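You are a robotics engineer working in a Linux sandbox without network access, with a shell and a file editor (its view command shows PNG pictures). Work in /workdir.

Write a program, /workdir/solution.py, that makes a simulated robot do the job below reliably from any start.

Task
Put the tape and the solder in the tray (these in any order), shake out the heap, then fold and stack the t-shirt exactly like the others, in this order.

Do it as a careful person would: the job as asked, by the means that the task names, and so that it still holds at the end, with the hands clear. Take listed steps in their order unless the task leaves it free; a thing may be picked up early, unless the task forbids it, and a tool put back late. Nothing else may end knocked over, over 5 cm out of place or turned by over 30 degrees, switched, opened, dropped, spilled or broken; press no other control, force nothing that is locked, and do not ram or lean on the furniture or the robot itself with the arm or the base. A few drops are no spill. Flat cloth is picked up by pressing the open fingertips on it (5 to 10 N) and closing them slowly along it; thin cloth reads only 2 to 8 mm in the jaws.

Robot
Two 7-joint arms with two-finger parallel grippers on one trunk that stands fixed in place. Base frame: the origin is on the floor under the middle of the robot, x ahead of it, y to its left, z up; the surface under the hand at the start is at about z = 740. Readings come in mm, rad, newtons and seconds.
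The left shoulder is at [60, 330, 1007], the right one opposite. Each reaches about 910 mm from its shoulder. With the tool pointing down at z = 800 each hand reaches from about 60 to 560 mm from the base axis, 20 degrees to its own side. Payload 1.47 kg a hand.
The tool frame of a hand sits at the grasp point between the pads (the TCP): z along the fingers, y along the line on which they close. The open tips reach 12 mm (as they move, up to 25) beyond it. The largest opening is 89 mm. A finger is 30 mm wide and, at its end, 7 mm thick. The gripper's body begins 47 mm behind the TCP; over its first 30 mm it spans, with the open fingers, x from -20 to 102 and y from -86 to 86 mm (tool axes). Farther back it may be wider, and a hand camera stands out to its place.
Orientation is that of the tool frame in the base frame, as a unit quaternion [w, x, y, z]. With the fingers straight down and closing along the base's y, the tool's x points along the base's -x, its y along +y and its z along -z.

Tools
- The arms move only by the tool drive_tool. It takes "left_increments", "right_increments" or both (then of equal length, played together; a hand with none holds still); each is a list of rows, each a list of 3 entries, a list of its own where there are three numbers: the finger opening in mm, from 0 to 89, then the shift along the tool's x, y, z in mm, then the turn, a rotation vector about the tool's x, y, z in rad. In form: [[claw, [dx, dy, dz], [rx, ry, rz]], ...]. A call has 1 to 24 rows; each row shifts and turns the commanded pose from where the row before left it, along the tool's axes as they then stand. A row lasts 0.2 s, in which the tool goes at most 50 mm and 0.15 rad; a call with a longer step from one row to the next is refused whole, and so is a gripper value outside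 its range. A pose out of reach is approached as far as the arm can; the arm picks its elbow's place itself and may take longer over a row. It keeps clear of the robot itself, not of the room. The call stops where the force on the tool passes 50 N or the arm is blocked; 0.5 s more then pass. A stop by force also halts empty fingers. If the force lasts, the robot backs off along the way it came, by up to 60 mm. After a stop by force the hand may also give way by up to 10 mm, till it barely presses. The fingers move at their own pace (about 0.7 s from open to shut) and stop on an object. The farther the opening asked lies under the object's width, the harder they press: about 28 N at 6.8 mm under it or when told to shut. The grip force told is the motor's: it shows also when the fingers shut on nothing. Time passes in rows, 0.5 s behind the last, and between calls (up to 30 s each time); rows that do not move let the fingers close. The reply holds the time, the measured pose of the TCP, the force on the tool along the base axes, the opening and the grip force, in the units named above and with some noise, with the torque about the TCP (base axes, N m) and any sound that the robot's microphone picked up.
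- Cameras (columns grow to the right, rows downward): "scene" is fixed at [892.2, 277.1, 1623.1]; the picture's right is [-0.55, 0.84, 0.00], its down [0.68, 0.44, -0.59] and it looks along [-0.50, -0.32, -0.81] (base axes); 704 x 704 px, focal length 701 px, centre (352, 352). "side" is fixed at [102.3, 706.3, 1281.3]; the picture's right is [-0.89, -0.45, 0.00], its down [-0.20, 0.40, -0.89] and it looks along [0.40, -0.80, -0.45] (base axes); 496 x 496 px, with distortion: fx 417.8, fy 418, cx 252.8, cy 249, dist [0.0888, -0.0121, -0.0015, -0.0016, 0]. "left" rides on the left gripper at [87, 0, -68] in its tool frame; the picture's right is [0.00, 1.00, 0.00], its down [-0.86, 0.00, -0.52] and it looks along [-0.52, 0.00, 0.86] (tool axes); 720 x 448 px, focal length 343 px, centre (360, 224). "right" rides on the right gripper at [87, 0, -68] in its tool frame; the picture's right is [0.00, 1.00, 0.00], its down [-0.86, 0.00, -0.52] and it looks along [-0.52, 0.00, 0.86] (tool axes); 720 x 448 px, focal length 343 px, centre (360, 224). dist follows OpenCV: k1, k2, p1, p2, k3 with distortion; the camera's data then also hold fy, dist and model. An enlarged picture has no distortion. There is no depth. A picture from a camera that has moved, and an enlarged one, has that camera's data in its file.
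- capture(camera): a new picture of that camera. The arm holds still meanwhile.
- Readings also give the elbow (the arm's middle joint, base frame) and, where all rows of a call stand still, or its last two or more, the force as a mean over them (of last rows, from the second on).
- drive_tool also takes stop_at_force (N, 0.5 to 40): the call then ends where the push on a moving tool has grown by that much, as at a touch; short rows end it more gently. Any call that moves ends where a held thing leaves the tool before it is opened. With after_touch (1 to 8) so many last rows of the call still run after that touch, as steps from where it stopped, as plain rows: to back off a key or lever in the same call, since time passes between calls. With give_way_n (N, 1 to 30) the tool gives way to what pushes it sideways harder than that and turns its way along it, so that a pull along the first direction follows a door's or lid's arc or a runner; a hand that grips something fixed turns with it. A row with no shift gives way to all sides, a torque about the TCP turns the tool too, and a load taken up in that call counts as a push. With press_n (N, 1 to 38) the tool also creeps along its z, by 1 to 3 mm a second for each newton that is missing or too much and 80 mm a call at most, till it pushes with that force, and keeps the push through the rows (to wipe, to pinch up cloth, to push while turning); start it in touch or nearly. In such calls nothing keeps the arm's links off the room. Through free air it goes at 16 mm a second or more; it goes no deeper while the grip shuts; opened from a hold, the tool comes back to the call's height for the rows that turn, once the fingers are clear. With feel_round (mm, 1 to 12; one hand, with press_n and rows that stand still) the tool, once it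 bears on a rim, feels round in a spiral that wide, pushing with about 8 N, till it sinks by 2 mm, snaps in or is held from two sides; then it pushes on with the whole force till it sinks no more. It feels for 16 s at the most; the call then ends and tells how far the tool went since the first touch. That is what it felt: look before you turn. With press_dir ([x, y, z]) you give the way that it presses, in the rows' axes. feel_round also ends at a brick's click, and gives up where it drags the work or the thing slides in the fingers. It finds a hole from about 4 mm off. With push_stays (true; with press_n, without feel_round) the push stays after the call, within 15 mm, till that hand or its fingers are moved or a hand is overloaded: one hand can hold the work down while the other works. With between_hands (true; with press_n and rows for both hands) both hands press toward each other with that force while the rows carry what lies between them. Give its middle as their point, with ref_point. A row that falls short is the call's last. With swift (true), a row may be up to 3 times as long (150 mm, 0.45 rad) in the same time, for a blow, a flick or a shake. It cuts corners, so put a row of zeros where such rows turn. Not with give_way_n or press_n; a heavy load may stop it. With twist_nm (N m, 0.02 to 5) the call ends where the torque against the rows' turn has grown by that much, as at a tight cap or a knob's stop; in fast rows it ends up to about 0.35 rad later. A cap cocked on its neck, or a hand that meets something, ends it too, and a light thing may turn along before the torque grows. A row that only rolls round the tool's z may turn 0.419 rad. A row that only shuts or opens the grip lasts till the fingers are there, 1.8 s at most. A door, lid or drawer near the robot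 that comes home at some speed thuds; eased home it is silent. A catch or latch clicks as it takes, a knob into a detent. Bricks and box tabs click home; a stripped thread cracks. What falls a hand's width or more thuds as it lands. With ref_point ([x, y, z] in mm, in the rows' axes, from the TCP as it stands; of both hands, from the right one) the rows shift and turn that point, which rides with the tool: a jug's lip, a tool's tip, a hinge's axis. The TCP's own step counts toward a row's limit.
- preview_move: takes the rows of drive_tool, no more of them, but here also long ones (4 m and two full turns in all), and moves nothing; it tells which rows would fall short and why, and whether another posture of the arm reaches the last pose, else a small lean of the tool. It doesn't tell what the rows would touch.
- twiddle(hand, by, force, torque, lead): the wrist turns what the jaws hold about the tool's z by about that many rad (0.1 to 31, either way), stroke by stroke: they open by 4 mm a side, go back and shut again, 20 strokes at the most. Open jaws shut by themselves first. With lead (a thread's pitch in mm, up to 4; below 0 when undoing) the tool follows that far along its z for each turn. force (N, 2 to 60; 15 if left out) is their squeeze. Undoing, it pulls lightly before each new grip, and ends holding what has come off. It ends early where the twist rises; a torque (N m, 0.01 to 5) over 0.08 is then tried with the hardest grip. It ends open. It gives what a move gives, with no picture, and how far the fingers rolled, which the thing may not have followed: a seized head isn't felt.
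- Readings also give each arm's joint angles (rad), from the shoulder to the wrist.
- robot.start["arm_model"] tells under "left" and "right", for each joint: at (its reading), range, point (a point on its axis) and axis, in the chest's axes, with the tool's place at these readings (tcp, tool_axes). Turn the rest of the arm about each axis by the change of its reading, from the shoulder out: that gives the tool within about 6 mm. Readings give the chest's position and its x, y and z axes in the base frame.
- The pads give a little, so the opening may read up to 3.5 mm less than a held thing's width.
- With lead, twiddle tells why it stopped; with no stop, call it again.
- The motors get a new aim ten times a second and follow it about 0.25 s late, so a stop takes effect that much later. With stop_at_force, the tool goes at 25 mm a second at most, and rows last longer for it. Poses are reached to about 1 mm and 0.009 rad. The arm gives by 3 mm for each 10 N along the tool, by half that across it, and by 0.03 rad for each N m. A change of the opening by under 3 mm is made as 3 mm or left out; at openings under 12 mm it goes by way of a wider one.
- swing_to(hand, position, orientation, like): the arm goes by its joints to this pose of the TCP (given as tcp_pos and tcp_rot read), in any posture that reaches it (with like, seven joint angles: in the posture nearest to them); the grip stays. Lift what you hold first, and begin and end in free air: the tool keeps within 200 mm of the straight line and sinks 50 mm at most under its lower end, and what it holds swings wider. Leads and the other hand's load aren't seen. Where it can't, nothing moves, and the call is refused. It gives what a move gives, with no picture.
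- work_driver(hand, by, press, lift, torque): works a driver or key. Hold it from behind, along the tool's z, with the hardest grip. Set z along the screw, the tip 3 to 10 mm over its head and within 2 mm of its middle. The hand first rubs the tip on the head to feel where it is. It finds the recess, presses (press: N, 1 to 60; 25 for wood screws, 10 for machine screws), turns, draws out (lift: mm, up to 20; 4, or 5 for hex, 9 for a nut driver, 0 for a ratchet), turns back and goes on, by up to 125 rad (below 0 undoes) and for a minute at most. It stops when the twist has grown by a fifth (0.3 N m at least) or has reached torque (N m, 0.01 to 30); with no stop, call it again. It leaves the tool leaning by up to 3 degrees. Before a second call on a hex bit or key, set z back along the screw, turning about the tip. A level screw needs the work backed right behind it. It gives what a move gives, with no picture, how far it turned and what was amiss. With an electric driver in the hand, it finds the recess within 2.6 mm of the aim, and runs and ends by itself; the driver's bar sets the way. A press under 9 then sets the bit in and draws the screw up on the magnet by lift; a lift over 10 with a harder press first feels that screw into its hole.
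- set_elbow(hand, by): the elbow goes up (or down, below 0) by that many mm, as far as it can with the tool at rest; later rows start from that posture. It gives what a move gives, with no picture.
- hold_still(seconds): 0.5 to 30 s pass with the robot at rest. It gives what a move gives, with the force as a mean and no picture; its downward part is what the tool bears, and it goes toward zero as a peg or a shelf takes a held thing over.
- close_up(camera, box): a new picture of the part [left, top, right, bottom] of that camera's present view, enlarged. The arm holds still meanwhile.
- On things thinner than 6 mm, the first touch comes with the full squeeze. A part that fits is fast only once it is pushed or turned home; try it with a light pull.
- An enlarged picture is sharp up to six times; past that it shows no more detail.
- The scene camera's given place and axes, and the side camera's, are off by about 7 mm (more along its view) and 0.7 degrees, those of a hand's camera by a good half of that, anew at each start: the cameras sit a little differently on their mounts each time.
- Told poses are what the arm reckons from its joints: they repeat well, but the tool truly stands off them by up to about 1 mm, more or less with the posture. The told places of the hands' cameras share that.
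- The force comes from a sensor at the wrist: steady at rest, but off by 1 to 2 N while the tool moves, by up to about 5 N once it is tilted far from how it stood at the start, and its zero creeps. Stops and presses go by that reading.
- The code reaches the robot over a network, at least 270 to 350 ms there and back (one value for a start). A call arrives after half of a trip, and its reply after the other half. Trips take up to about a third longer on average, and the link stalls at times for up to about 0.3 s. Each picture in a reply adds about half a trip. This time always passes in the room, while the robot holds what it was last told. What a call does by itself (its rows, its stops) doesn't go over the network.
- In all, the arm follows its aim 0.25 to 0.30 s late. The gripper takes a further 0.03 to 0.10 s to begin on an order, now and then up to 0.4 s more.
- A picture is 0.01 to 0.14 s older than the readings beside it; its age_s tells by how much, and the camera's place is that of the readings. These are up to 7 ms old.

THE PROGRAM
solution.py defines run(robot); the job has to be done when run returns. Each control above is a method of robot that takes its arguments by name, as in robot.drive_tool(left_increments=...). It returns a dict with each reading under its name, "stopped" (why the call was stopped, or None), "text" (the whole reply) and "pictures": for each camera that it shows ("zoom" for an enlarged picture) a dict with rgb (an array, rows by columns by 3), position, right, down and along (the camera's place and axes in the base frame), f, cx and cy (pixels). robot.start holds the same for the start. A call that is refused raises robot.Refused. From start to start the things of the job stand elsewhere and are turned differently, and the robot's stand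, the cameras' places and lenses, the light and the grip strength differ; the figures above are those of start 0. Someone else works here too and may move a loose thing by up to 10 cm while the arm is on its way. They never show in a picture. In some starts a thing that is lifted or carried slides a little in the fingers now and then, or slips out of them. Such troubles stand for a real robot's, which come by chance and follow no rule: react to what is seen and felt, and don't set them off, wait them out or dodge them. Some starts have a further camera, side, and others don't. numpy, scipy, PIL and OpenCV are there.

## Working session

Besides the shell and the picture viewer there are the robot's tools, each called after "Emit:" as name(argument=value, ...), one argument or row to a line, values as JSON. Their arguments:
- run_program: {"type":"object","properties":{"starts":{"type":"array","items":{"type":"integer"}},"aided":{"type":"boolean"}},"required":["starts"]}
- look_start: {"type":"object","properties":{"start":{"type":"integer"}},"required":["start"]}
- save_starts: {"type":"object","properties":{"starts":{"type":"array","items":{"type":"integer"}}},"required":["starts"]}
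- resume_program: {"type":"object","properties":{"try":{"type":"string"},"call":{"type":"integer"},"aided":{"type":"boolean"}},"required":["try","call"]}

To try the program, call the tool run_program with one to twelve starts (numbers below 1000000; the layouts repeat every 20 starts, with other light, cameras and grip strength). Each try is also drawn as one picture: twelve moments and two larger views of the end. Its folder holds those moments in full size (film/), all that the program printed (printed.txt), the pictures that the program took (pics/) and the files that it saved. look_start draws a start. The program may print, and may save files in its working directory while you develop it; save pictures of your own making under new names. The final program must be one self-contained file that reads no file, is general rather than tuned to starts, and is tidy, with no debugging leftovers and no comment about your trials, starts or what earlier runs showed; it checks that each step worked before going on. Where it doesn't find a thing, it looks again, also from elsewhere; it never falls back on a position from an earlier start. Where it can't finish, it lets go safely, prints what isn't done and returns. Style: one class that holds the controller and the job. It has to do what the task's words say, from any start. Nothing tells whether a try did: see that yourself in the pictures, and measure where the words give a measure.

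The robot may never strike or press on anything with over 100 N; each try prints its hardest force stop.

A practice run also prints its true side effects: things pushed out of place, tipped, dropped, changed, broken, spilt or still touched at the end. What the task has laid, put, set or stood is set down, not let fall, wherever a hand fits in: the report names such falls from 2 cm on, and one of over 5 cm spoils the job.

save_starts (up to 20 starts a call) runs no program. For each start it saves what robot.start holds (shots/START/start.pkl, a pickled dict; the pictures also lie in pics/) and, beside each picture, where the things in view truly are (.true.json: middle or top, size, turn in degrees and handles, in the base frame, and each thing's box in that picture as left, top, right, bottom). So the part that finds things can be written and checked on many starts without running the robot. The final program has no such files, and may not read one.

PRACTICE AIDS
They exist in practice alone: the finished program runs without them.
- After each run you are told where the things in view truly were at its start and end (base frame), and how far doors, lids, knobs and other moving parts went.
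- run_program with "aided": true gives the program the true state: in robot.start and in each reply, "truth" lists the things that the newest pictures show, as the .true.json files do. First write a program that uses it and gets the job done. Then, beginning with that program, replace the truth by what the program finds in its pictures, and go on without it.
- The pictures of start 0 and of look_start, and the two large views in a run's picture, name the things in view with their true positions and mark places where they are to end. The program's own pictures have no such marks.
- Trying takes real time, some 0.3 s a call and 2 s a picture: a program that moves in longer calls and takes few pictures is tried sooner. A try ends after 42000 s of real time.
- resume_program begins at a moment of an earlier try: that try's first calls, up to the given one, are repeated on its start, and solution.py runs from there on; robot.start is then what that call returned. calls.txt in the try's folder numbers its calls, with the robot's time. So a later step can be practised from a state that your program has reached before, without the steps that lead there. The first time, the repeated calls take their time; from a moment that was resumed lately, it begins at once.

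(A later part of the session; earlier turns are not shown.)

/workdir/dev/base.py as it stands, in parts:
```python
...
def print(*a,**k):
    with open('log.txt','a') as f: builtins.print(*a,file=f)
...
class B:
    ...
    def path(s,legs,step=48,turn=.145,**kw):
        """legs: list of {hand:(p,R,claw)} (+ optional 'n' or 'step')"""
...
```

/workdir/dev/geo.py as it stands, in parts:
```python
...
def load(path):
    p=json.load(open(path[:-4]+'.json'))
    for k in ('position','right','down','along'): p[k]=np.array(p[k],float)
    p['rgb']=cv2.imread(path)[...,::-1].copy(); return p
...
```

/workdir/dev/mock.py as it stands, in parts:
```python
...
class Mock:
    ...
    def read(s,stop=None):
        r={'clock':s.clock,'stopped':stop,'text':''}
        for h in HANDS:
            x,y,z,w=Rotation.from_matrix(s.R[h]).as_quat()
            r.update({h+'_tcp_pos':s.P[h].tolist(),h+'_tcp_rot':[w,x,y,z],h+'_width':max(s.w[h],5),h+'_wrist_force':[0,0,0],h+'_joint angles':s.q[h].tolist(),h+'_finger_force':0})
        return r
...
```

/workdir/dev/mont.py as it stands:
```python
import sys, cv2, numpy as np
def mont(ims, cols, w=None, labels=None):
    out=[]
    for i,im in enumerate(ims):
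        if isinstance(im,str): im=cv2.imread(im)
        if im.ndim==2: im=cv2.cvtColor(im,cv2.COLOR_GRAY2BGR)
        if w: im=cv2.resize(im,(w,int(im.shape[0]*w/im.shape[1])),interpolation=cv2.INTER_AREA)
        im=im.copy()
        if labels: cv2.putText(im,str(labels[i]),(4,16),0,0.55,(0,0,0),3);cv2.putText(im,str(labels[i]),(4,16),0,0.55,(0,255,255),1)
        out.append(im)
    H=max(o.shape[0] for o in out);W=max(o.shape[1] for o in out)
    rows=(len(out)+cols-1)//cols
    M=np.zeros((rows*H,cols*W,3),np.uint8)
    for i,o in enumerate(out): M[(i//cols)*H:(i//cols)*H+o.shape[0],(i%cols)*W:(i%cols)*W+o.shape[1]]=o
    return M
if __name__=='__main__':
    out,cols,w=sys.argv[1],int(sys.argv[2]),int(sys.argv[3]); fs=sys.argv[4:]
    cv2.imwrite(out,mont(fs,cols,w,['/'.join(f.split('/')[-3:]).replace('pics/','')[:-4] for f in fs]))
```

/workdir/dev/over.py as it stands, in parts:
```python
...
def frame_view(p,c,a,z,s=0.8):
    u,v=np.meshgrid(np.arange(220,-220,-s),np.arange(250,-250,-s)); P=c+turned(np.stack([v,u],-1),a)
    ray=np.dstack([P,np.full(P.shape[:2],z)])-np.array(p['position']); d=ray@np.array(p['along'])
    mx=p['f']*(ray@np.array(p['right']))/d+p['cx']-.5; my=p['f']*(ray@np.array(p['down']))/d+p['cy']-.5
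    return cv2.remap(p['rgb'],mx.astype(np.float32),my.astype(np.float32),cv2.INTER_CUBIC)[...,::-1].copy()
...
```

```bash
cd /workdir; for d in runs/042_*; do echo "== $d"; grep -h "mount\|   tray \[\|pile \[\|##" $d/log.txt | sed 's/, None//g; s/   / /; s/, /,/g' | tr '\n' ';' | cut -c1-900; echo; done; grep -B4 -A12 "## tape" runs/042_start36/log.txt | cut -c1-200
```

```text
== runs/042_start1
 mount left [6.5,0.2,3.1]; mount right [0.6,-0.4,-1.5]; tray [473,115] 65 [([475,119,753])]; tray [475,119] 65 [([475,119,753])]; tray [475,119] 66 [([475,119,753])]; tray [478,118] 66 [([477,117,753])]; pile [541,-685] 1.7 [357,283] [([544,-685,769])]; tray [477,116] 66 [([477,117,753])]; tray [477,116] 65 [([477,117,753])]; tray [737,313] 83 [([736,313,753])]; tray [935,321] 85 [([934,321,753])]; pile [541,-686] 2.2 [356,283] [([544,-685,769])]; tray [935,320] 85 [([934,321,753])]; tray [736,316] 83 [([735,316,753])]; tray [474,115] 65 [([474,116,753])];

== runs/042_start22
 mount left [5.3,0.2,6.3]; mount right [1.4,-4.1,-8.0]; tray [476,91] 107 [([475,88,753])]; tray [472,89] 107 [([475,88,753])]; tray [472,89] 107 [([475,88,753])]; tray [473,89] 108 [([476,88,753])]; pile [546,-663] 0.0 [360,282] [([547,-666,769])]; tray [478,89] 107 [([476,88,753])]; tray [478,89] 107 [([476,88,753])]; tray [734,318] 84 [([732,314,753])]; tray [940,329] 80 [([937,324,753])]; pile [545,-663] 0.0 [358,282] [([547,-666,769])]; tray [940,329] 81 [([937,324,753])]; tray [740,320] 79 [([737,316,753])]; tray [479,89] 107 [([477,88,753])];

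== runs/042_start24
 mount left [1.2,-2.3,-4.5]; mount right [2.3,0.8,4.2]; tray [468,103] 100 [([465,98,753])]; tray [463,102] 100 [([465,98,753])]; tray [463,102] 100 [([465,98,753])]; tray [464,102] 100 [([466,98,753])]; pile [505,-665] 0.0 [358,282] [([500,-671,769])]; tray [464,100] 101 [([466,98,753])]; tray [464,100] 101 [([466,98,753])]; tray [733,316] 85 [([735,315,753])]; tray [934,322] 86 [([936,321,753])]; pile [503,-666] 0.6 [357,282] [([500,-671,769])]; tray [933,322] 85 [([936,321,753])]; tray [735,315] 84 [([737,314,753])]; tray [462,101] 101 [([464,99,753])];

== runs/042_start25
 mount left [1.2,-2.3,3.1]; mount right [0.4,1.0,3.1]; tray [456,101] 106 [([458,103,753])]; tray [457,102] 106 [([458,103,753])]; tray [457,103] 106 [([458,103,753])]; tray [457,103] 106 [([458,103,753])]; pile [565,-672] -5.0 [356,283] [([571,-675,769])]; tray [460,104] 106 [([458,103,753])]; tray [460,104] 106 [([458,103,753])]; tray [734,316] 84 [([732,313,753])]; tray [933,325] 85 [([931,321,753])]; pile [565,-673] -5.1 [357,283] [([571,-675,769])]; tray [933,325] 85 [([931,321,753])]; tray [736,317] 84 [([734,314,753])]; tray [461,103] 106 [([458,102,753])];

== runs/042_start26
 mount left [0.5,-3.5,3.4]; mount right [1.1,1.6,-0.2]; tray [422,140] 112 [([418,139,753])]; tray [417,139] 112 [([418,139,753])]; tray [417,140] 112 [([418,139,753])]; tray [419,140] 113 [([420,140,753])]; pile [536,-666] 13.1 [358,283] [([537,-670,769])]; tray [418,141] 113 [([420,140,753])]; tray [418,141] 114 [([420,140,753])]; tray [733,317] 84 [([734,315,753])]; tray [935,321] 85 [([937,321,753])]; pile [535,-666] 13.3 [358,282] [([537,-670,769])]; tray [935,322] 85 [([937,321,753])]; tray [736,314] 85 [([737,314,753])]; tray [417,142] 113 [([419,141,753])];

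== runs/042_start29
 mount left [1.9,2.4,-9.9]; mount right [2.4,1.2,1.5]; tray [461,83] 105 [([459,87,753])]; tray [459,88] 105 [([459,87,753])]; tray [458,88] 105 [([459,87,753])]; tray [461,88] 105 [([462,87,753])]; pile [536,-669] -0.4 [357,281] [([536,-669,769])]; tray [460,88] 106 [([462,87,753])]; tray [460,87] 105 [([462,87,753])]; tray [735,315] 84 [([736,315,753])]; tray [936,321] 86 [([936,321,753])]; pile [534,-671] 0.0 [356,282] [([536,-669,769])]; tray [935,321] 86 [([936,321,753])]; tray [734,315] 84 [([735,314,753])]; tray [460,88] 106 [([461,87,753])];

== runs/042_start30
 mount left [-4.0,-3.4,-8.8]; mount right [3.1,1.2,6.3]; tray [400,82] 72 [([399,81,753])]; tray [399,82] 72 [([399,81,753])]; tray [399,82] 72 [([399,81,753])]; tray [401,81] 72 [([401,80,753])]; pile [508,-702] 1.3 [357,282] [([510,-705,769])]; tray [401,79] 73 [([401,80,753])]; tray [402,79] 73 [([401,80,753])]; tray [736,315] 84 [([735,315,753])]; tray [937,323] 83 [([936,324,753])]; pile [508,-702] 1.4 [357,283] [([510,-705,769])]; tray [937,323] 84 [([936,324,753])]; tray [736,316] 84 [([735,317,753])]; tray [399,79] 73 [([399,80,753])];

== runs/042_start31
 mount left [3.6,1.7,-8.0]; mount right [-1.4,0.8,0.6]; tray [416,133] 73 [([418,134,753])]; tray [417,136] 73 [([418,134,753])]; tray [417,136] 73 [([418,134,753])]; tray [419,135] 74 [([420,133,753])]; pile [502,-692] 3.8 [358,281] [([504,-694,769])]; tray [422,132] 73 [([420,133,753])]; tray [422,132] 73 [([420,133,753])]; tray [736,314] 84 [([733,314,753])]; tray [937,323] 85 [([934,322,753])]; pile [501,-692] 3.9 [357,282] [([504,-694,769])]; tray [937,323] 85 [([934,322,753])]; tray [734,316] 84 [([732,315,753])]; tray [419,132] 73 [([417,133,753])];

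== runs/042_start35
 mount left [1.0,-2.0,3.4]; mount right [4.2,-2.6,4.4]; tray [402,141] 91 [([402,140,753])]; tray [400,141] 90 [([402,140,753])]; tray [400,141] 90 [([402,140,753])]; tray [401,141] 92 [([403,140,753])]; pile [512,-702] -5.6 [359,283] [([513,-705,769])]; tray [403,140] 92 [([403,140,753])]; tray [403,140] 92 [([403,140,753])]; tray [735,316] 84 [([734,315,753])]; tray [936,322] 85 [([935,322,753])]; pile [512,-702] -5.3 [358,283] [([513,-705,769])]; tray [936,323] 85 [([935,322,753])]; tray [735,316] 84 [([734,315,753])]; tray [403,140] 92 [([402,141,753])];

== runs/042_start36
 mount left [2.3,2.1,0.9]; mount right [0.9,2.2,-2.9]; tray [448,114] 66 [([449,113,753])]; tray [448,115] 66 [([449,113,753])];## tape: stopped in row 1 (right hand): the held thing left the tool; the commanded pose is now the measured one; tray [448,115] 66 [([449,113,753])]; tray [450,114] 66 [([450,112,753])]; pile [505,-726] 3.5 [358,282] [([505,-729,769])]; tray [451,111] 66 [([450,112,753])]; tray [452,111] 66 [([450,112,753])]; tray [736,316] 85 [([733,316,753])]; tray [933,322] 85 [([931,322,753])]; pile [504,-725] 3.8 [356,283] [([505,-729,769])]; tray [933,322] 85 [([931,322,753])]; tray [734,316] 84 [([732,316,753])]; tray [450,111] 67 [([449,112,753])];

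== runs/042_start37
 mount left [-0.2,4.7,-0.6]; mount right [-3.0,-5.4,0.1]; tray [458,139] 73 [([458,140,753])]; tray [458,142] 73 [([458,140,753])]; tray [458,142] 73 [([458,140,753])]; tray [460,141] 73 [([460,139,753])]; pile [567,-673] 15.3 [358,282] [([567,-674,769])]; tray [461,139] 74 [([460,139,753])]; tray [461,140] 74 [([460,139,753])]; tray [735,315] 84 [([735,313,753])]; tray [935,323] 85 [([934,320,753])]; pile [567,-674] 15.4 [357,282] [([567,-674,769])]; tray [935,323] 85 [([934,320,753])]; tray [735,317] 84 [([735,315,753])]; tray [460,140] 74 [([460,139,753])];

== runs/042_start4
 mount left [-1.1,1.4,-7.6]; mount right [-0.1,-0.3,6.9]; tray [468,97] 101 [([465,98,753])]; tray [464,101] 100 [([465,98,753])]; tray [464,101] 100 [([465,98,753])]; tray [466,101] 101 [([466,98,753])]; pile [503,-671] 0.8 [356,283] [([500,-671,769])]; tray [466,97] 101 [([466,98,753])]; tray [466,97] 101 [([466,98,753])]; tray [736,316] 84 [([735,316,753])]; tray [937,322] 85 [([936,322,753])]; pile [502,-672] 0.5 [358,282] [([500,-671,769])]; tray [937,322] 85 [([936,322,753])]; tray [735,313] 84 [([735,313,753])]; tray [467,95] 102 [([467,96,753])];

15 stow/carry 1 r29(+3) c24.7  r[383,-34,766] w54.1 F[0,0,0] q[0.5,0.3,0.2,2.4,-0.1,0.5,-0.3] 
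16 stow/carry 3 r31(+2) c26.3  r[399,0,783] w54.1 F[0,0,0] q[0.5,0.3,0.3,2.2,-0.1,0.6,-0.3] 
17 stow/carry 6 r35(+4) c28.4  r[458,138,813] w45.6 F[0,0,0] q[0.7,0.7,0.3,1.6,-0.2,0.9,-0.2] 
18 stow/carry 5 r36(+1) c29.1 stopped in row 1 (right hand): the held thing left the tool; the commanded pose  r[458,138,813] w14.4 F[0,0,0] q[0.7,0.7,0.3,1.6,-0.2,0.9,-0.2] 
## tape: stopped in row 1 (right hand): the held thing left the tool; the commanded pose is now the measured one
19 run/stow 3 r37(+1) c30.7  r[458,138,950] w24.3 F[0,0,0] q[0.7,0.5,0.3,1.4,-0.2,1.2,-0.2] 
20 run/stow 1 r39(+1) c32.4  r[452,124,951] w88.8 F[0,0,0] q[0.6,0.5,0.3,1.5,-0.1,1.2,-0.2] 
21 capture {'camera': 'right'} +2
   tray [448, 115] 66 [([449, 113, 753], None)]
22 capture {'camera': 'right'} +1
   small tape [457, 139] [[458, 140, 753]]
23 capture {'camera': 'right'} +2
   small solder None [[398, -406, 752]]
24 stow/search 9 r46(+3) c37.6  r[401,-200,1119] w88.8 F[0,0,0] q[0.3,-0.7,0.0,2.4,0.0,1.1,-0.0] 
25 capture {'camera': 'right'} +2
   small solder [402, -393] [[398, -406, 752]]
26 stow/hover 10 r51(+2) c41.3  r[402,-394,829] w88.8 F[0,0,0] q[0.5,-0.2,-0.7,2.7,-0.2,0.7,-1.2] 
```

```bash
cd /workdir; for d in runs/041_*; do echo $d $(grep -h top_z $d/log.txt | sed 's/.*top_z.: \([0-9]*\).*lies_open.: \([0-9.]*\).*/\1(\2)/' | tail -8 | tr '\n' ' '); done; cat shots/0/pics/000_right.true.json | tr -d '\n ' | cut -c1-1500
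```

```text
runs/041_start20 779(0.69) 760(0.91) 773(0.69) 774(0.48) 803(0.24) 821(0.27) 821(0.27) 821(0.27)
runs/041_start21 778(0.74) 767(0.9) 772(0.7) 781(0.48) 802(0.23) 819(0.27) 819(0.27) 819(0.27)
runs/041_start22 859(0.13)
runs/041_start23 778(0.74) 761(0.91) 772(0.71) 774(0.49) 798(0.24) 824(0.27) 824(0.28) 824(0.27)
runs/041_start27 774(0.7) 769(0.9) 791(0.69) 791(0.46) 808(0.23) 818(0.3) 818(0.3) 818(0.3)
runs/041_start28 843(0.14) 943(0.22) 796(0.52) 949(0.27) 784(0.57) 777(0.82) 767(0.91) 773(0.71)
runs/041_start30 859(0.13)
runs/041_start32 787(0.77) 760(0.89) 770(0.69) 779(0.48) 809(0.23) 824(0.27) 824(0.27) 824(0.26)
runs/041_start33 778(0.7) 773(0.89) 777(0.68) 777(0.47) 807(0.23) 822(0.29) 822(0.29) 822(0.29)
runs/041_start34 778(0.73) 762(0.91) 774(0.67) 774(0.47) 805(0.23) 831(0.27) 831(0.27) 831(0.27)
runs/041_start36 789(0.61) 763(0.91) 777(0.7) 777(0.48) 803(0.24) 817(0.3) 816(0.3) 816(0.3)
runs/041_start39 782(0.73) 764(0.89) 785(0.68) 785(0.45) 816(0.23) 822(0.29) 822(0.29) 822(0.29)
{"time_s":0.0,"things":[{"name":"tape","centre":[350.0,-37.0,749.0],"size":[54.0,54.0,19.0],"yaw":-94.0,"tilt":0,"foot_top_z":[740.0,759.0],"box":[404,52,456,107]},{"name":"tray","top":[410.0,95.0,744.0],"size":[120.0,110.0],"yaw":-107.0},{"name":"solder","centre":[403.0,-437.0,752.0],"size":[40.0,40.0,25.0],"yaw":97.0,"tilt":0,"foot_top_z":[740.0,765.0],"box":[59,108,110,147]},{"name":"redt-shirt","centre":[641.0,-240.0,793.0],"corners":[[603.0,-126.0,755.0],[563.0,-329.0,858.0],[737.0,-342.0,762.0],[726.0,-123.0,743.0]],"top_z":900.0,"own_corners":[[736.0,-268.0,742.0],[687.0,-249.0,741.0],[739.0,-159.0,753.0],[719.0,-193.0,744.0]],"lies_open":0.12,"neck":[617.0,-242.0,833.0],"box":[162,229,360,370]},{"name":"tray","centre":[410.0,95.0,753.0],"size":[130.0,120.0,26.0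],"yaw":-107.0,"tilt":0,"foot_top_z":[740.0,766.0],"box":[466,66,619,196]}]}
```

View /workdir/runs/041_start39/film.png

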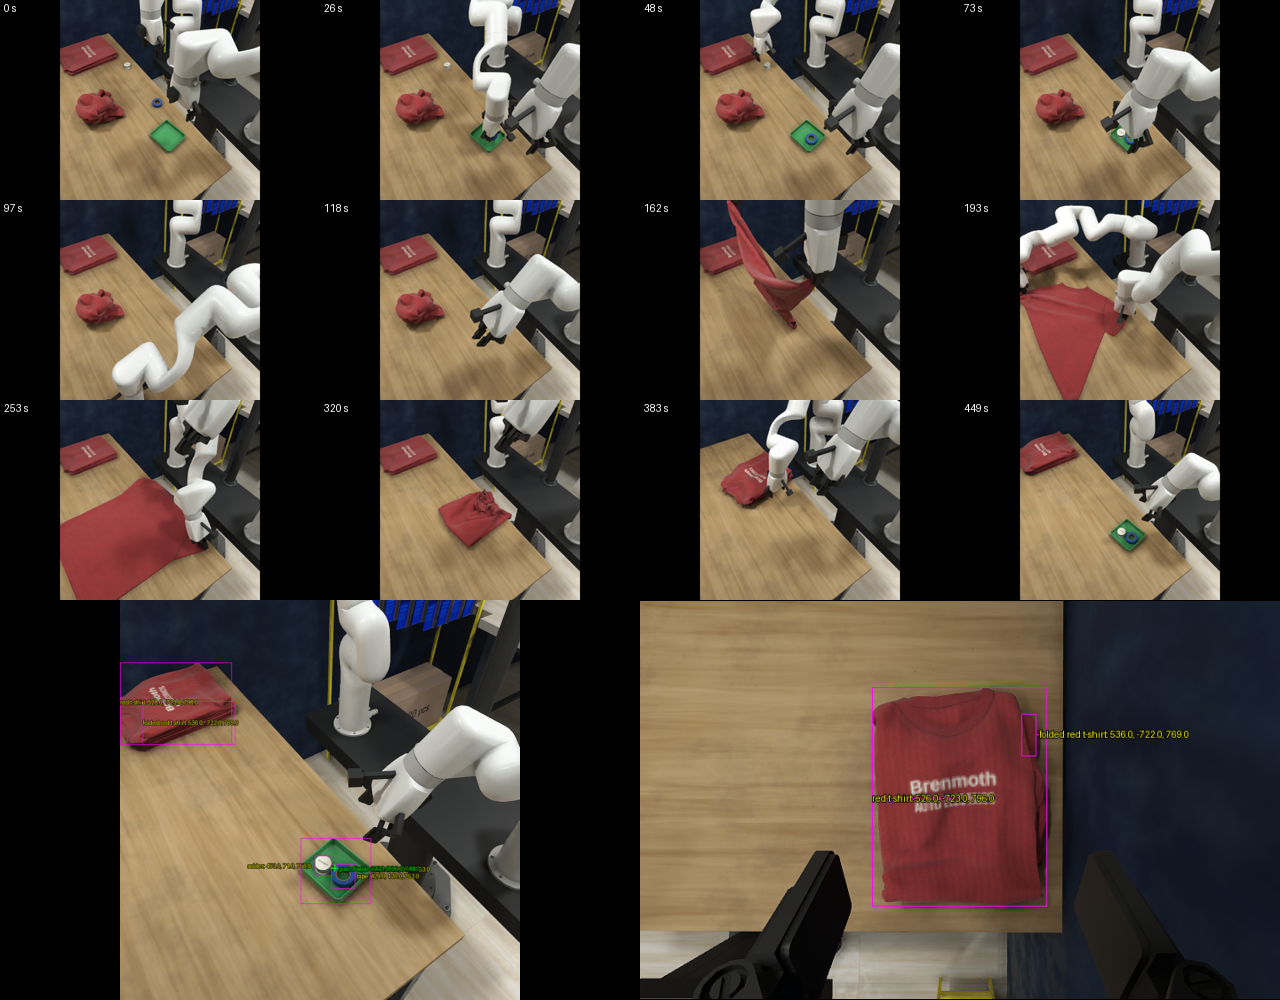

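```bash
cd /workdir; cat > /tmp/t7.py <<'E'
import sys; sys.path.insert(0,'/workdir/dev')
from dataset import *
from over import frame_view
from show import mont
ims=[];labs=[]
for d in sorted(glob.glob('runs/'+sys.argv[1]+'_*')):
    S=[]
    for f in sorted(glob.glob(d+'/pics/*_left.png')):
        k=int(os.path.basename(f)[:3]); g=f'{d}/pics/{k+1:03d}_right.png'
        if k and os.path.exists(g) and load(f)['position'][2]>1200 and abs(load(g)['position'][1]+210)<30: S.append((f,g))
    L=[l for l in open(d+'/log.txt') if l.startswith('   mask')]
    if len(S)<4 or 'stacked []' not in open(d+'/log.txt').read(): continue
    for f,g in (S[-3],S[-2]):
        im=frame_view(load(f),np.array([470,-20.]),0,755,1.0); im=np.clip((im/255.)**1.3*420,0,255).astype(np.uint8); ims.append(im); labs.append(d[5:])
cv2.imwrite('/tmp/a.png',mont(ims,6,330,labs))
E
python3 /tmp/t7.py 041
```

```text
(no output)
```

View /tmp/a.png

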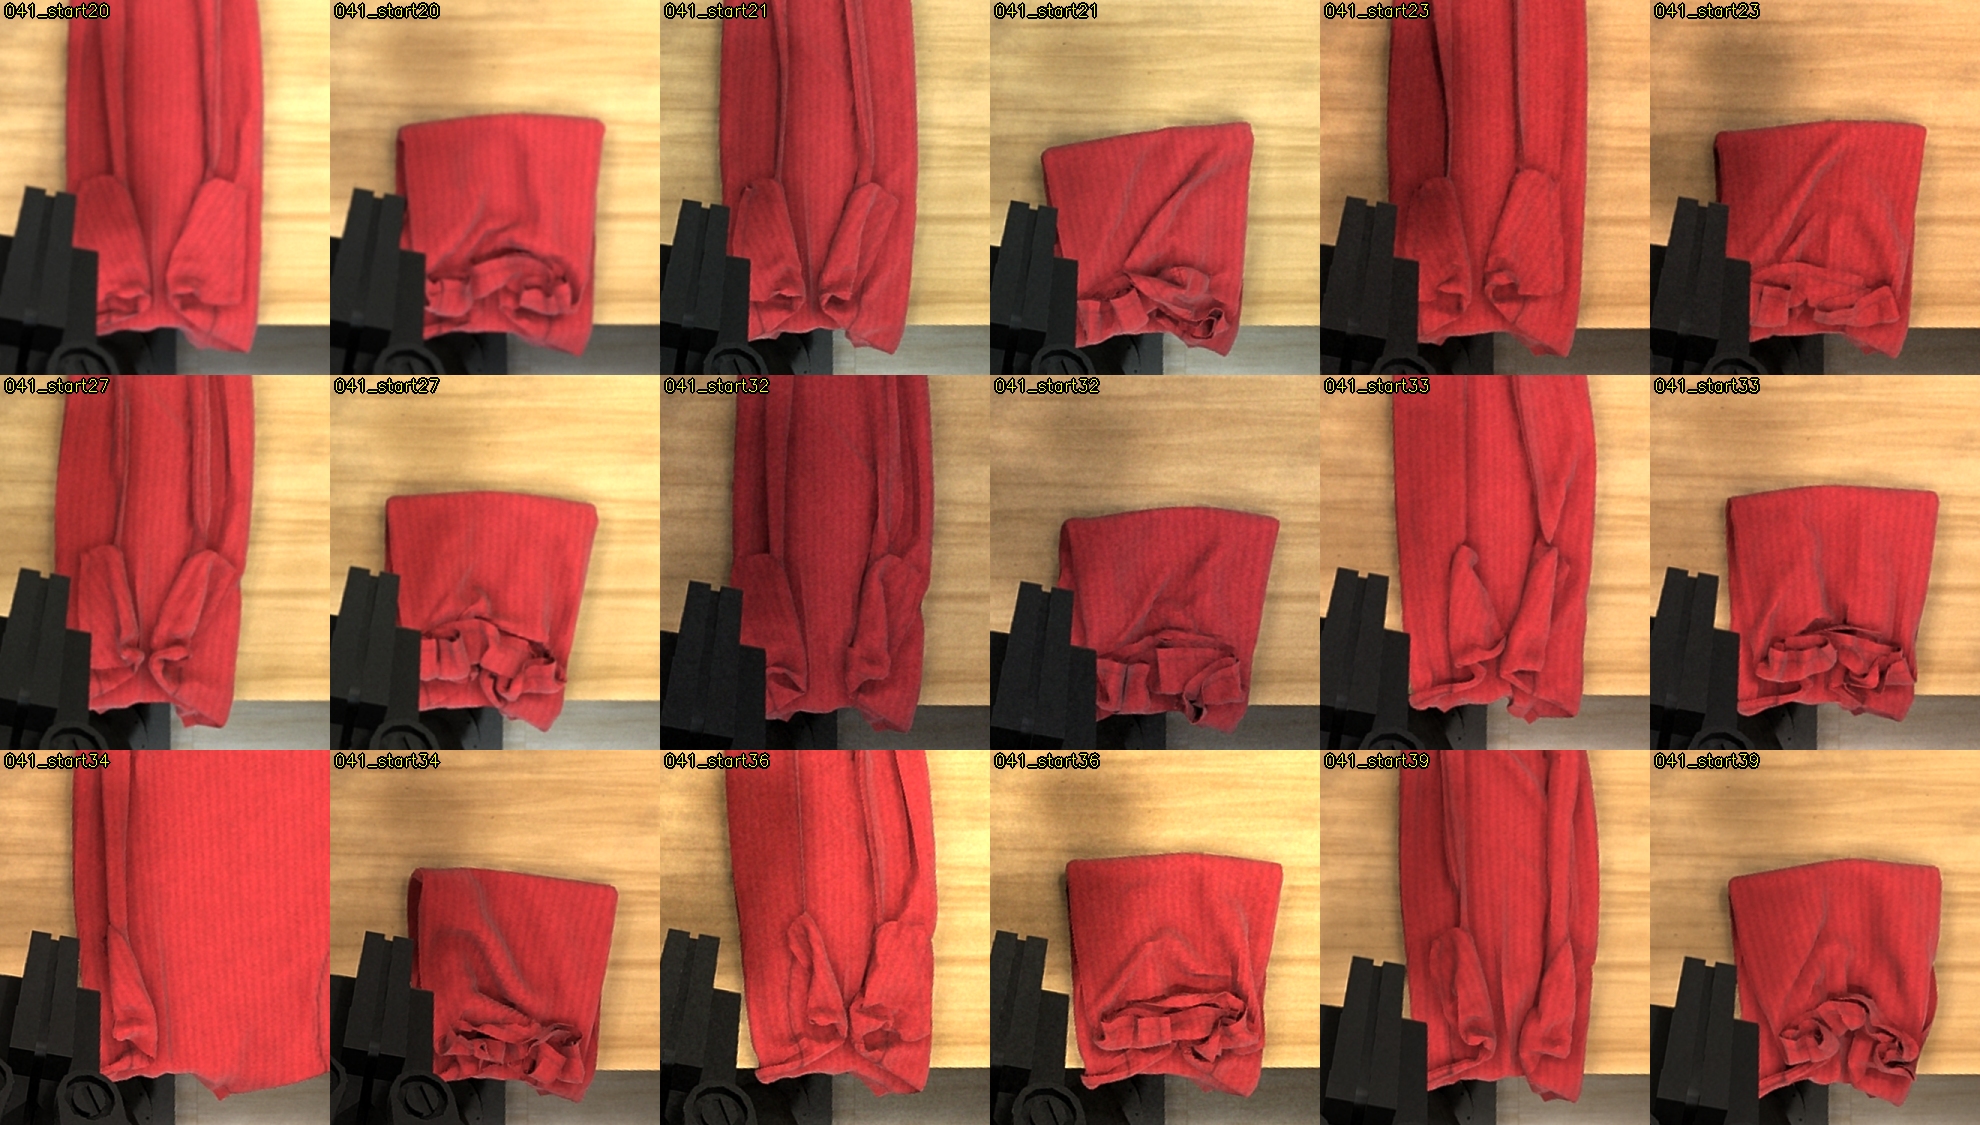

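```bash
cd /workdir; grep -c "slant \* across" dev/job_v*.py; for b in 027 028 029 030 031 032 033 035 037; do ls -d runs/${b}_* 2>/dev/null | wc -l | tr '\n' ' '; done; python3 - <<'E'
import pickle,numpy as np
D=pickle.load(open('dev/neat.pkl','rb'))
from collections import defaultdict
G=defaultdict(list)
for d in D:
    for r in D[d]: G[d[5:8]].append([r['hem'],r['head']-90,r['fold'],r.get('tilt',np.nan),r['strip'][0].mean(),r['strip'][0]@[1,-1]])
for b,v in sorted(G.items()):
    v=np.array(v); print(b,len(v),'mean',np.nanmean(v,0).round(1),'sd',np.nanstd(v,0).round(1))
v=np.array(G['037']+G['041']+G.get('035',[]))
for cols in ([0],[1],[0,1],[0,4],[0,1,4]):
    A=np.c_[np.ones(len(v)),v[:,cols]]; k=np.linalg.lstsq(A,v[:,2],rcond=None)[0]; print(cols,k.round(2),(v[:,2]-A@k).std().round(2),v[:,2].std().round(2))
E
```

```text
dev/job_v1.py:0
dev/job_v2.py:0
dev/job_v3.py:0
dev/job_v4.py:0
dev/job_v5.py:0
dev/job_v6.py:1
dev/job_v7.py:1
dev/job_v8.py:1
dev/job_v9.py:1
1 1 1 4 6 8 12 12 12 032 2 mean [  0.3   0.8   6.   -2.3  -0.8 234.2] sd [0.  0.2 0.7 1.5 5.3 0.1]
033 9 mean [  1.1  -0.3   0.7   0.3  -2.4 245.5] sd [ 2.4  2.3  2.7  4.6  6.8 12.4]
037 17 mean [-2.000e-01  1.500e+00  1.600e+00  1.400e+00 -4.000e+00  2.403e+02] sd [ 1.1  1.   3.2  2.7 10.  12.7]
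041 8 mean [2.000e-01 1.200e+00 2.900e+00 6.000e-01 2.200e+00 2.245e+02] sd [1.7 1.6 4.3 3.9 2.4 8.6]
[0] [2.07 1.92] 2.62 3.63
[1] [ 4.34 -1.71] 2.98 3.63
[0, 1] [ 2.23  1.83 -0.12] 2.62 3.63
[0, 4] [ 1.84  1.82 -0.12] 2.42 3.63
[0, 1, 4] [ 2.23  1.6  -0.3  -0.12] 2.41 3.63
```

```bash
cd /workdir; wc dev/job.py; sed -n 1,330p dev/job.py
```

```text
 1080  7231 59919 dev/job.py
"""Stow the tape and the solder, shake out the t-shirt, fold it and stack it on its pile."""
from contextlib import contextmanager

import cv2
import numpy as np
from scipy import ndimage, optimize
from scipy.spatial.transform import Rotation

HANDS = ("left", "right")
SIDE = {"left": 1, "right": -1}
SHOULDER = {"left": np.array([60.0, 330.0, 1007.0]), "right": np.array([60.0, -330.0, 1007.0])}
TABLE = 740.0
NEAR_EDGE = 280.0
# The open fingertips as a hand's camera should have them: their distance, and their middle (right, down, ahead).
FINGERTIPS = (96.0, np.array([0.0, 21.2, 101.8]))

# Pictures are resampled onto a plan of the table, indexed [x, y].
CELL = 2.0
ORIGIN = np.array([200.0, -940.0])
PLAN = np.stack(np.meshgrid(np.arange(ORIGIN[0], 1080, CELL), np.arange(ORIGIN[1], 400, CELL), indexing="ij"), -1)

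# Diameter and height of the small things, and their place in the tray: along it to the left, and across it.
SMALL = {"tape": (54.0, 19.0, (25, 0)), "solder": (40.0, 25.0, (-29, -18))}
MIDLINE = -20.0
HEM = 905.0
PILE_TOP = 779.0
TRAY_HEIGHT = 26.0
TRAY_HALFWAY = (np.array([735.0, 315.0]), 84.0)
TRAY_PARKED = (np.array([935.0, 322.0]), 85.0)

# One half of the t-shirt's pattern: across from its middle, up from its hem.
PATTERN = {"hem": (240, 0), "armpit": (240, 392), "underarm": (285, 405), "cuff": (352, 495),
           "shoulder": (208, 603), "neck": (76, 672), "nape": (35, 652)}
FOLDED = (372.0, 286.0)
# Folds are round and take up cloth: these mirror lines, from the shirt's middle and from its hem, give that size.
SIDE_CREASE = {1: 134.5, -1: 122.5}
HEM_CREASE = 294.0
# The least opening at which shut fingers hold cloth, and the farthest from its shoulder that a hand can pinch.
THINNEST = 0.6
REACH = 858.0


class Trouble(Exception):
    """A step did not go as planned."""


def unit(degrees):
    return np.array([np.cos(np.radians(degrees)), np.sin(np.radians(degrees))])


def heading(vector):
    return np.degrees(np.arctan2(vector[1], vector[0]))


def wrap(angle, period=360):
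    return (angle + period / 2) % period - period / 2


def norm(vector):
    return np.linalg.norm(vector, axis=-1)


def at(xy, z):
    return np.array([xy[0], xy[1], z], float)


def turned(points, degrees):
    c, s = unit(degrees)
    return np.asarray(points, float) @ np.array([[c, s], [-s, c]])


def tool(azimuth, tilt=0.0):
    """Tool axes with the camera on the side of the azimuth, the fingers leaning that way from straight down."""
    return Rotation.from_euler("ZY", [azimuth, -tilt], degrees=True).as_matrix() @ np.diag([1.0, -1.0, -1.0])


def tip_length(opening):
    """How far the fingertips reach beyond the TCP."""
    return 25.6 - 0.00265 * (opening - 19) ** 2


class Job:
    def __init__(self, robot):
        self.robot = robot
        self.now = robot.start
        self.claw = {hand: 89.0 for hand in HANDS}
        self.wood = {}
        self.mount = {hand: np.zeros(3) for hand in HANDS}
        self.pile = None
        self.pile_home = None
        self.tray = None
        self.tray_home = None

    # ---------------------------------------------------------------- moving

    def pos(self, hand):
        return np.array(self.now[hand + "_tcp_pos"], float)

    def axes(self, hand):
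        w, x, y, z = self.now[hand + "_tcp_rot"]
        return Rotation.from_quat([x, y, z, w]).as_matrix()

    def width(self, hand):
        return self.now[hand + "_width"]

    def call(self, control, **arguments):
        try:
            reply = getattr(self.robot, control)(**arguments)
        except self.robot.Refused as refusal:
            raise Trouble(f"{control} was refused: {refusal}")
        if "clock" in reply and "left_tcp_pos" in reply:
            self.now = reply
        return reply

    @staticmethod
    @contextmanager
    def trying(what):
        """Report trouble in a step, and go on after it."""
        try:
            yield
        except Trouble as trouble:
            print(f"{what}: {trouble}")

    @staticmethod
    def stretch(hand, point, axes):
        """Distance from the shoulder to the wrist that a pose needs."""
        arm = np.asarray(point) - 247 * axes[:, 2] - SHOULDER[hand]
        along = arm @ axes[:, 2]
        return np.hypot(along, norm(arm - along * axes[:, 2]) - 76)

    @staticmethod
    def bearing(hand, point):
        return heading(np.asarray(point)[:2] - SHOULDER[hand][:2])

    def easy(self, hand, point, least=0, azimuth=None):
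        """The most upright orientation in which the hand reaches a point with ease, rolled to an azimuth if given."""
        bearing = self.bearing(hand, point)
        roll = Rotation.from_euler("z", 0 if azimuth is None else bearing - azimuth, degrees=True).as_matrix()
        options = [tool(bearing, tilt) @ roll for tilt in sorted(range(least or -40, 120, 2), key=abs)]
        return min(options, key=lambda axes: max(abs(self.stretch(hand, point, axes) - 425), 185))

    def go(self, *legs, step=48.0, **options):
        """Drive through legs of {hand: (position, axes, opening)}; None keeps what is, a leg may set its own step."""
        hands = [hand for hand in HANDS if any(hand in leg for leg in legs)]
        last = {hand: (self.pos(hand), self.axes(hand), self.claw[hand]) for hand in hands}
        way = []
        for leg in legs:
            goal = {hand: tuple(old if new is None else new for old, new in zip(last[hand], leg.get(hand, [None] * 3)))
                    for hand in hands}
            shift = {hand: np.asarray(goal[hand][0], float) - last[hand][0] for hand in hands}
            turn = {hand: Rotation.from_matrix(last[hand][1].T @ goal[hand][1]).as_rotvec() for hand in hands}
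            most = 0.42 if options.get("swift") else 0.14
            count = int(np.ceil(max([1] + [max(norm(shift[hand]) / leg.get("step", step), norm(turn[hand]) / most)
                                           for hand in hands])))
            for part in np.arange(1, count + 1) / count:
                way.append({hand: (last[hand][0] + shift[hand] * part,
                                   last[hand][1] @ Rotation.from_rotvec(turn[hand] * part).as_matrix(), goal[hand][2])
                            for hand in hands})
            last = {hand: (np.asarray(goal[hand][0], float),) + goal[hand][1:] for hand in hands}
        for first in range(0, len(way), 24):
            if not self.drive(way[first:first + 24], options):
                return False
        return True

    def drive(self, way, options):
        """Play up to 24 poses in one call; False if it ended at the touch that was asked for."""
        limits = (149.0, 0.44) if options.get("swift") else (49.9, 0.149)
        rows = {}
        for hand in way[0]:
            point, axes = self.pos(hand), self.axes(hand)
            rows[hand + "_increments"] = []
            for pose in way:
                steps = [axes.T @ (pose[hand][0] - point), Rotation.from_matrix(axes.T @ pose[hand][1]).as_rotvec()]
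                shift, turn = (move * min(1, limit / (norm(move) + 1e-9)) for move, limit in zip(steps, limits))
                point, axes = point + axes @ shift, axes @ Rotation.from_rotvec(turn).as_matrix()
                rows[hand + "_increments"].append([float(pose[hand][2]), shift.tolist(), turn.tolist()])
        reply = self.call("drive_tool", **rows, **options)
        stopped = reply["stopped"]
        if not stopped:
            self.claw.update({hand: pose[2] for hand, pose in way[-1].items()})
            for hand, pose in way[-1].items():
                if norm(self.pos(hand) - pose[0]) > 25:
                    raise Trouble(f"the {hand} hand fell short")
            return True
        if "stop_at_force" in options and "left the tool" not in stopped:
            return False
        raise Trouble(stopped)

    def move(self, hand, point=None, axes=None, opening=None, **options):
        return self.go({hand: (point, axes, opening)}, **options)

    def swing(self, hand, point, azimuth, tilt):
        """Go by the joints to a pose in free air, ending with the elbow up and no joint wound up."""
        x, y, z, w = Rotation.from_matrix(tool(azimuth, tilt)).as_quat()
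        like = [-SIDE[hand] * np.radians(self.bearing(hand, point)), 0.0, 0.0, 1.8, 0.0, 1.3, 0.0]
        self.call("swing_to", hand=hand, position=[float(v) for v in point], orientation=[w, x, y, z], like=like)

    def drag(self, start, end, top, opening, force):
        """Press the right hand's fingertips on a top and draw the thing along; start and end are (point, heading)."""
        z = top + tip_length(opening)
        self.move("right", at(start[0], z + 16), tool(start[1]), opening)
        if self.move("right", at(start[0], z - 14), step=8, stop_at_force=4):
            raise Trouble("the fingers touched nothing")
        z = self.pos("right")[2] - 2
        self.go(*({"right": (at(point, z), tool(angle), None)} for point, angle in (start, end)), step=25, press_n=force)
        self.move("right", self.pos("right") + [0, 0, 60], opening=opening + 7)

    # ---------------------------------------------------------------- seeing

    def calibrate(self, hand, place, azimuth):
        """Bring an open hand to a place, and tell from its fingertips in the picture how far its camera sits off."""
        pictures = [self.picture(hand)]
        self.swing(hand, place, azimuth, 25)
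        pictures.append(self.picture(hand))
        light = np.max([picture["rgb"].max(2) for picture in pictures], 0).astype(np.float32)
        light, tips = cv2.GaussianBlur(light, (0, 0), 1), []
        for left in (128, 452):
            window = light[240:340, left:left + 140]
            for finger in self.blobs(ndimage.binary_opening(window < np.median(window[:20]) / 2, iterations=2), 1):
                pixels = np.argwhere(finger)[:, ::-1] + [left + 0.5, 240.5]
                tips.append(pixels[pixels[:, 1] < pixels[0, 1] + 6].mean(0) - [pictures[0]["cx"], pictures[0]["cy"]])
        if len(tips) == 2 and abs(tips[0][1] - tips[1][1]) < 8:
            seen = at(np.mean(tips, 0), pictures[0]["f"]) * FINGERTIPS[0] / norm(tips[0] - tips[1])
            if norm(FINGERTIPS[1] - seen) < 18:
                self.mount[hand] = FINGERTIPS[1] - seen

    def picture(self, hand):
        picture = dict(self.call("capture", camera=hand)["pictures"][hand])
        picture["position"] = picture["position"] + self.mount[hand] @ [picture[axis] for axis in ("right", "down", "along")]
        return self.sorted_colours(picture, hand)

    def sorted_colours(self, picture, camera):
        """Add to a picture which pixels show what, judging their colour against that of the table."""
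        light = np.log(cv2.GaussianBlur(picture["rgb"].astype(np.float32), (0, 0), 0.8) + 6)
        colour = np.stack([light[..., 0] - light[..., 1], light[..., 2] - light[..., 1], light[..., 1]], -1)
        wood = (colour[..., 0] > 0.02) & (colour[..., 0] < 0.48) & (colour[..., 1] < -0.2) & (colour[..., 2] > 4)
        if wood.mean() > 0.1 or camera not in self.wood:
            self.wood[camera] = np.median(colour[wood], 0)
        red, blue, bright = np.moveaxis(colour - self.wood[camera], -1, 0)
        return dict(picture, seen=np.ones_like(wood),
                    cloth=(red > 0.27) & (blue > 0.13),
                    table=(abs(red) < 0.27) & (abs(blue) < 0.16) & (bright > -1.3),
                    tape=(red < -0.3) & (blue > 0.65) & (bright > -1.3),
                    tray=(red < -0.5) & (blue < 0.3),
                    solder=(abs(red + 0.17) < 0.14) & (blue > 0.15) & (blue < 0.6) & (bright > -0.9),
                    letters=(red < 0.2) & (blue > 0.16) & (bright > -0.25))

    @staticmethod
    def plan(picture, layer, z):
        """One layer of a picture, laid onto the plan at the height z."""
        ray = np.dstack([PLAN, np.full(PLAN.shape[:2], z)]) - np.array(picture["position"])
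        depth = np.maximum(ray @ np.array(picture["along"]), 1e-3)
        column, row = (np.clip(picture["f"] * (ray @ np.array(picture[axis])) / depth + picture[centre] - 0.5, -9, 9999)
                       for axis, centre in (("right", "cx"), ("down", "cy")))
        return cv2.remap(picture[layer].astype(np.float32), column.astype(np.float32), row.astype(np.float32),
                         cv2.INTER_LINEAR)

    @staticmethod
    def blobs(mask, most):
        """The connected parts of a mask, the largest first."""
        _, labels, stats, _ = cv2.connectedComponentsWithStats(mask.astype(np.uint8))
        return [labels == label for label in 1 + np.argsort(-stats[1:, cv2.CC_STAT_AREA])[:most]]

    @staticmethod
    def outline(mask):
        contour = max(cv2.findContours(mask.astype(np.uint8), cv2.RETR_EXTERNAL, cv2.CHAIN_APPROX_NONE)[0], key=len)
        return ORIGIN + contour[:, 0, ::-1] * CELL

    @staticmethod
    def hull(points):
        """The convex part of the plan that some points span."""
        corners = cv2.convexHull(np.round((points - ORIGIN) / CELL)[:, ::-1].astype(np.int32))
        return cv2.fillConvexPoly(np.zeros(PLAN.shape[:2], np.uint8), corners, 1) > 0

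    def spot_small(self, picture, name):
        """Where the tape or the solder stands or lies in a picture, or None."""
        diameter, height, _ = SMALL[name]
        z = TABLE + height * (0.6 if name == "tape" else 1)
        ground = self.plan(picture, "table", z) + self.plan(picture, "tray", z)
        top = np.any([self.hull(PLAN[part]) for part in self.blobs(ndimage.binary_erosion(ground > 0.5, iterations=2), 1)], 0)
        coloured = self.plan(picture, name, z) > 0.5
        for blob in self.blobs(coloured & top, 12):
            centre, radius = cv2.minEnclosingCircle(self.outline(blob).astype(np.float32))
            if not max(diameter ** 2 / 4, 0.9 * radius ** 2) < blob.sum() * CELL ** 2 < 1.6 * diameter ** 2:
                continue
            if name == "solder":
                overhang = coloured & ~top & ndimage.binary_dilation(blob, iterations=11)
                depth = ndimage.distance_transform_edt(ndimage.binary_fill_holes(blob | overhang)) * CELL
                centre, radius = PLAN[depth > depth.max() - 2].mean(0), depth.max()
            around = (abs(norm(PLAN - centre) - diameter / 2 - 12) < 5) & top
            if 0.55 < 2 * radius / diameter < 1.4 and ground[around].sum() > around.sum() / 2:
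                return np.array(centre)
        return None

    def spot_tray(self, picture):
        """The tray's middle and the heading of its long side (to the left) in a picture, or None."""
        for blob in self.blobs(self.plan(picture, "tray", TABLE + TRAY_HEIGHT - 2) > 0.5, 1):
            centre, size, angle = cv2.minAreaRect(self.outline(blob).astype(np.float32))
            whole = self.plan(picture, "seen", TABLE + TRAY_HEIGHT - 2)[ndimage.binary_dilation(blob)].all()
            if whole and 108 < min(size) and max(size) < 160:
                return np.array(centre), 90 + wrap(angle, 90)
        return None

    def search(self, hand, spot, what, places):
        """Look from the present pose, then from the given places, until the spotter finds its thing."""
        for place in [None] + list(places):
            if place is not None:
                self.go({hand: (at(self.pos(hand), max(self.pos(hand)[2], 980)), None, None)},
                        {hand: (place, tool(self.bearing(hand, place), 25), 89)})
            found = spot(self.picture(hand))
            if found is not None:
                return found
        raise Trouble(f"the {what} was not found")

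    # ---------------------------------------------------------------- tape, solder and tray

    def stow(self):
        """Bring the tape and the solder into the tray, until both are seen in their places there."""
        places = ([400, -200, 1120], [420, -450, 1100], [420, 0, 1100], [680, -250, 1100], [330, -250, 1100])
        self.tray = self.search("right", self.spot_tray, "tray", places)
        for patience in range(16, 0, -1):
            expected, along = self.tray
            self.move("right", at(expected + unit(along) * 10, 950), tool(along), 89)
            tray, along = self.tray = self.search("right", self.spot_tray, "tray", places)
            if norm(tray - expected) > 35:
                continue
            for name, (diameter, height, offset) in SMALL.items():
                thing = self.search("right", lambda picture: self.spot_small(picture, name), name, places)
                lies = turned(thing - tray, -along)
                inside = np.all(abs(lies) < np.array([70, 65]) - diameter / 2)
```

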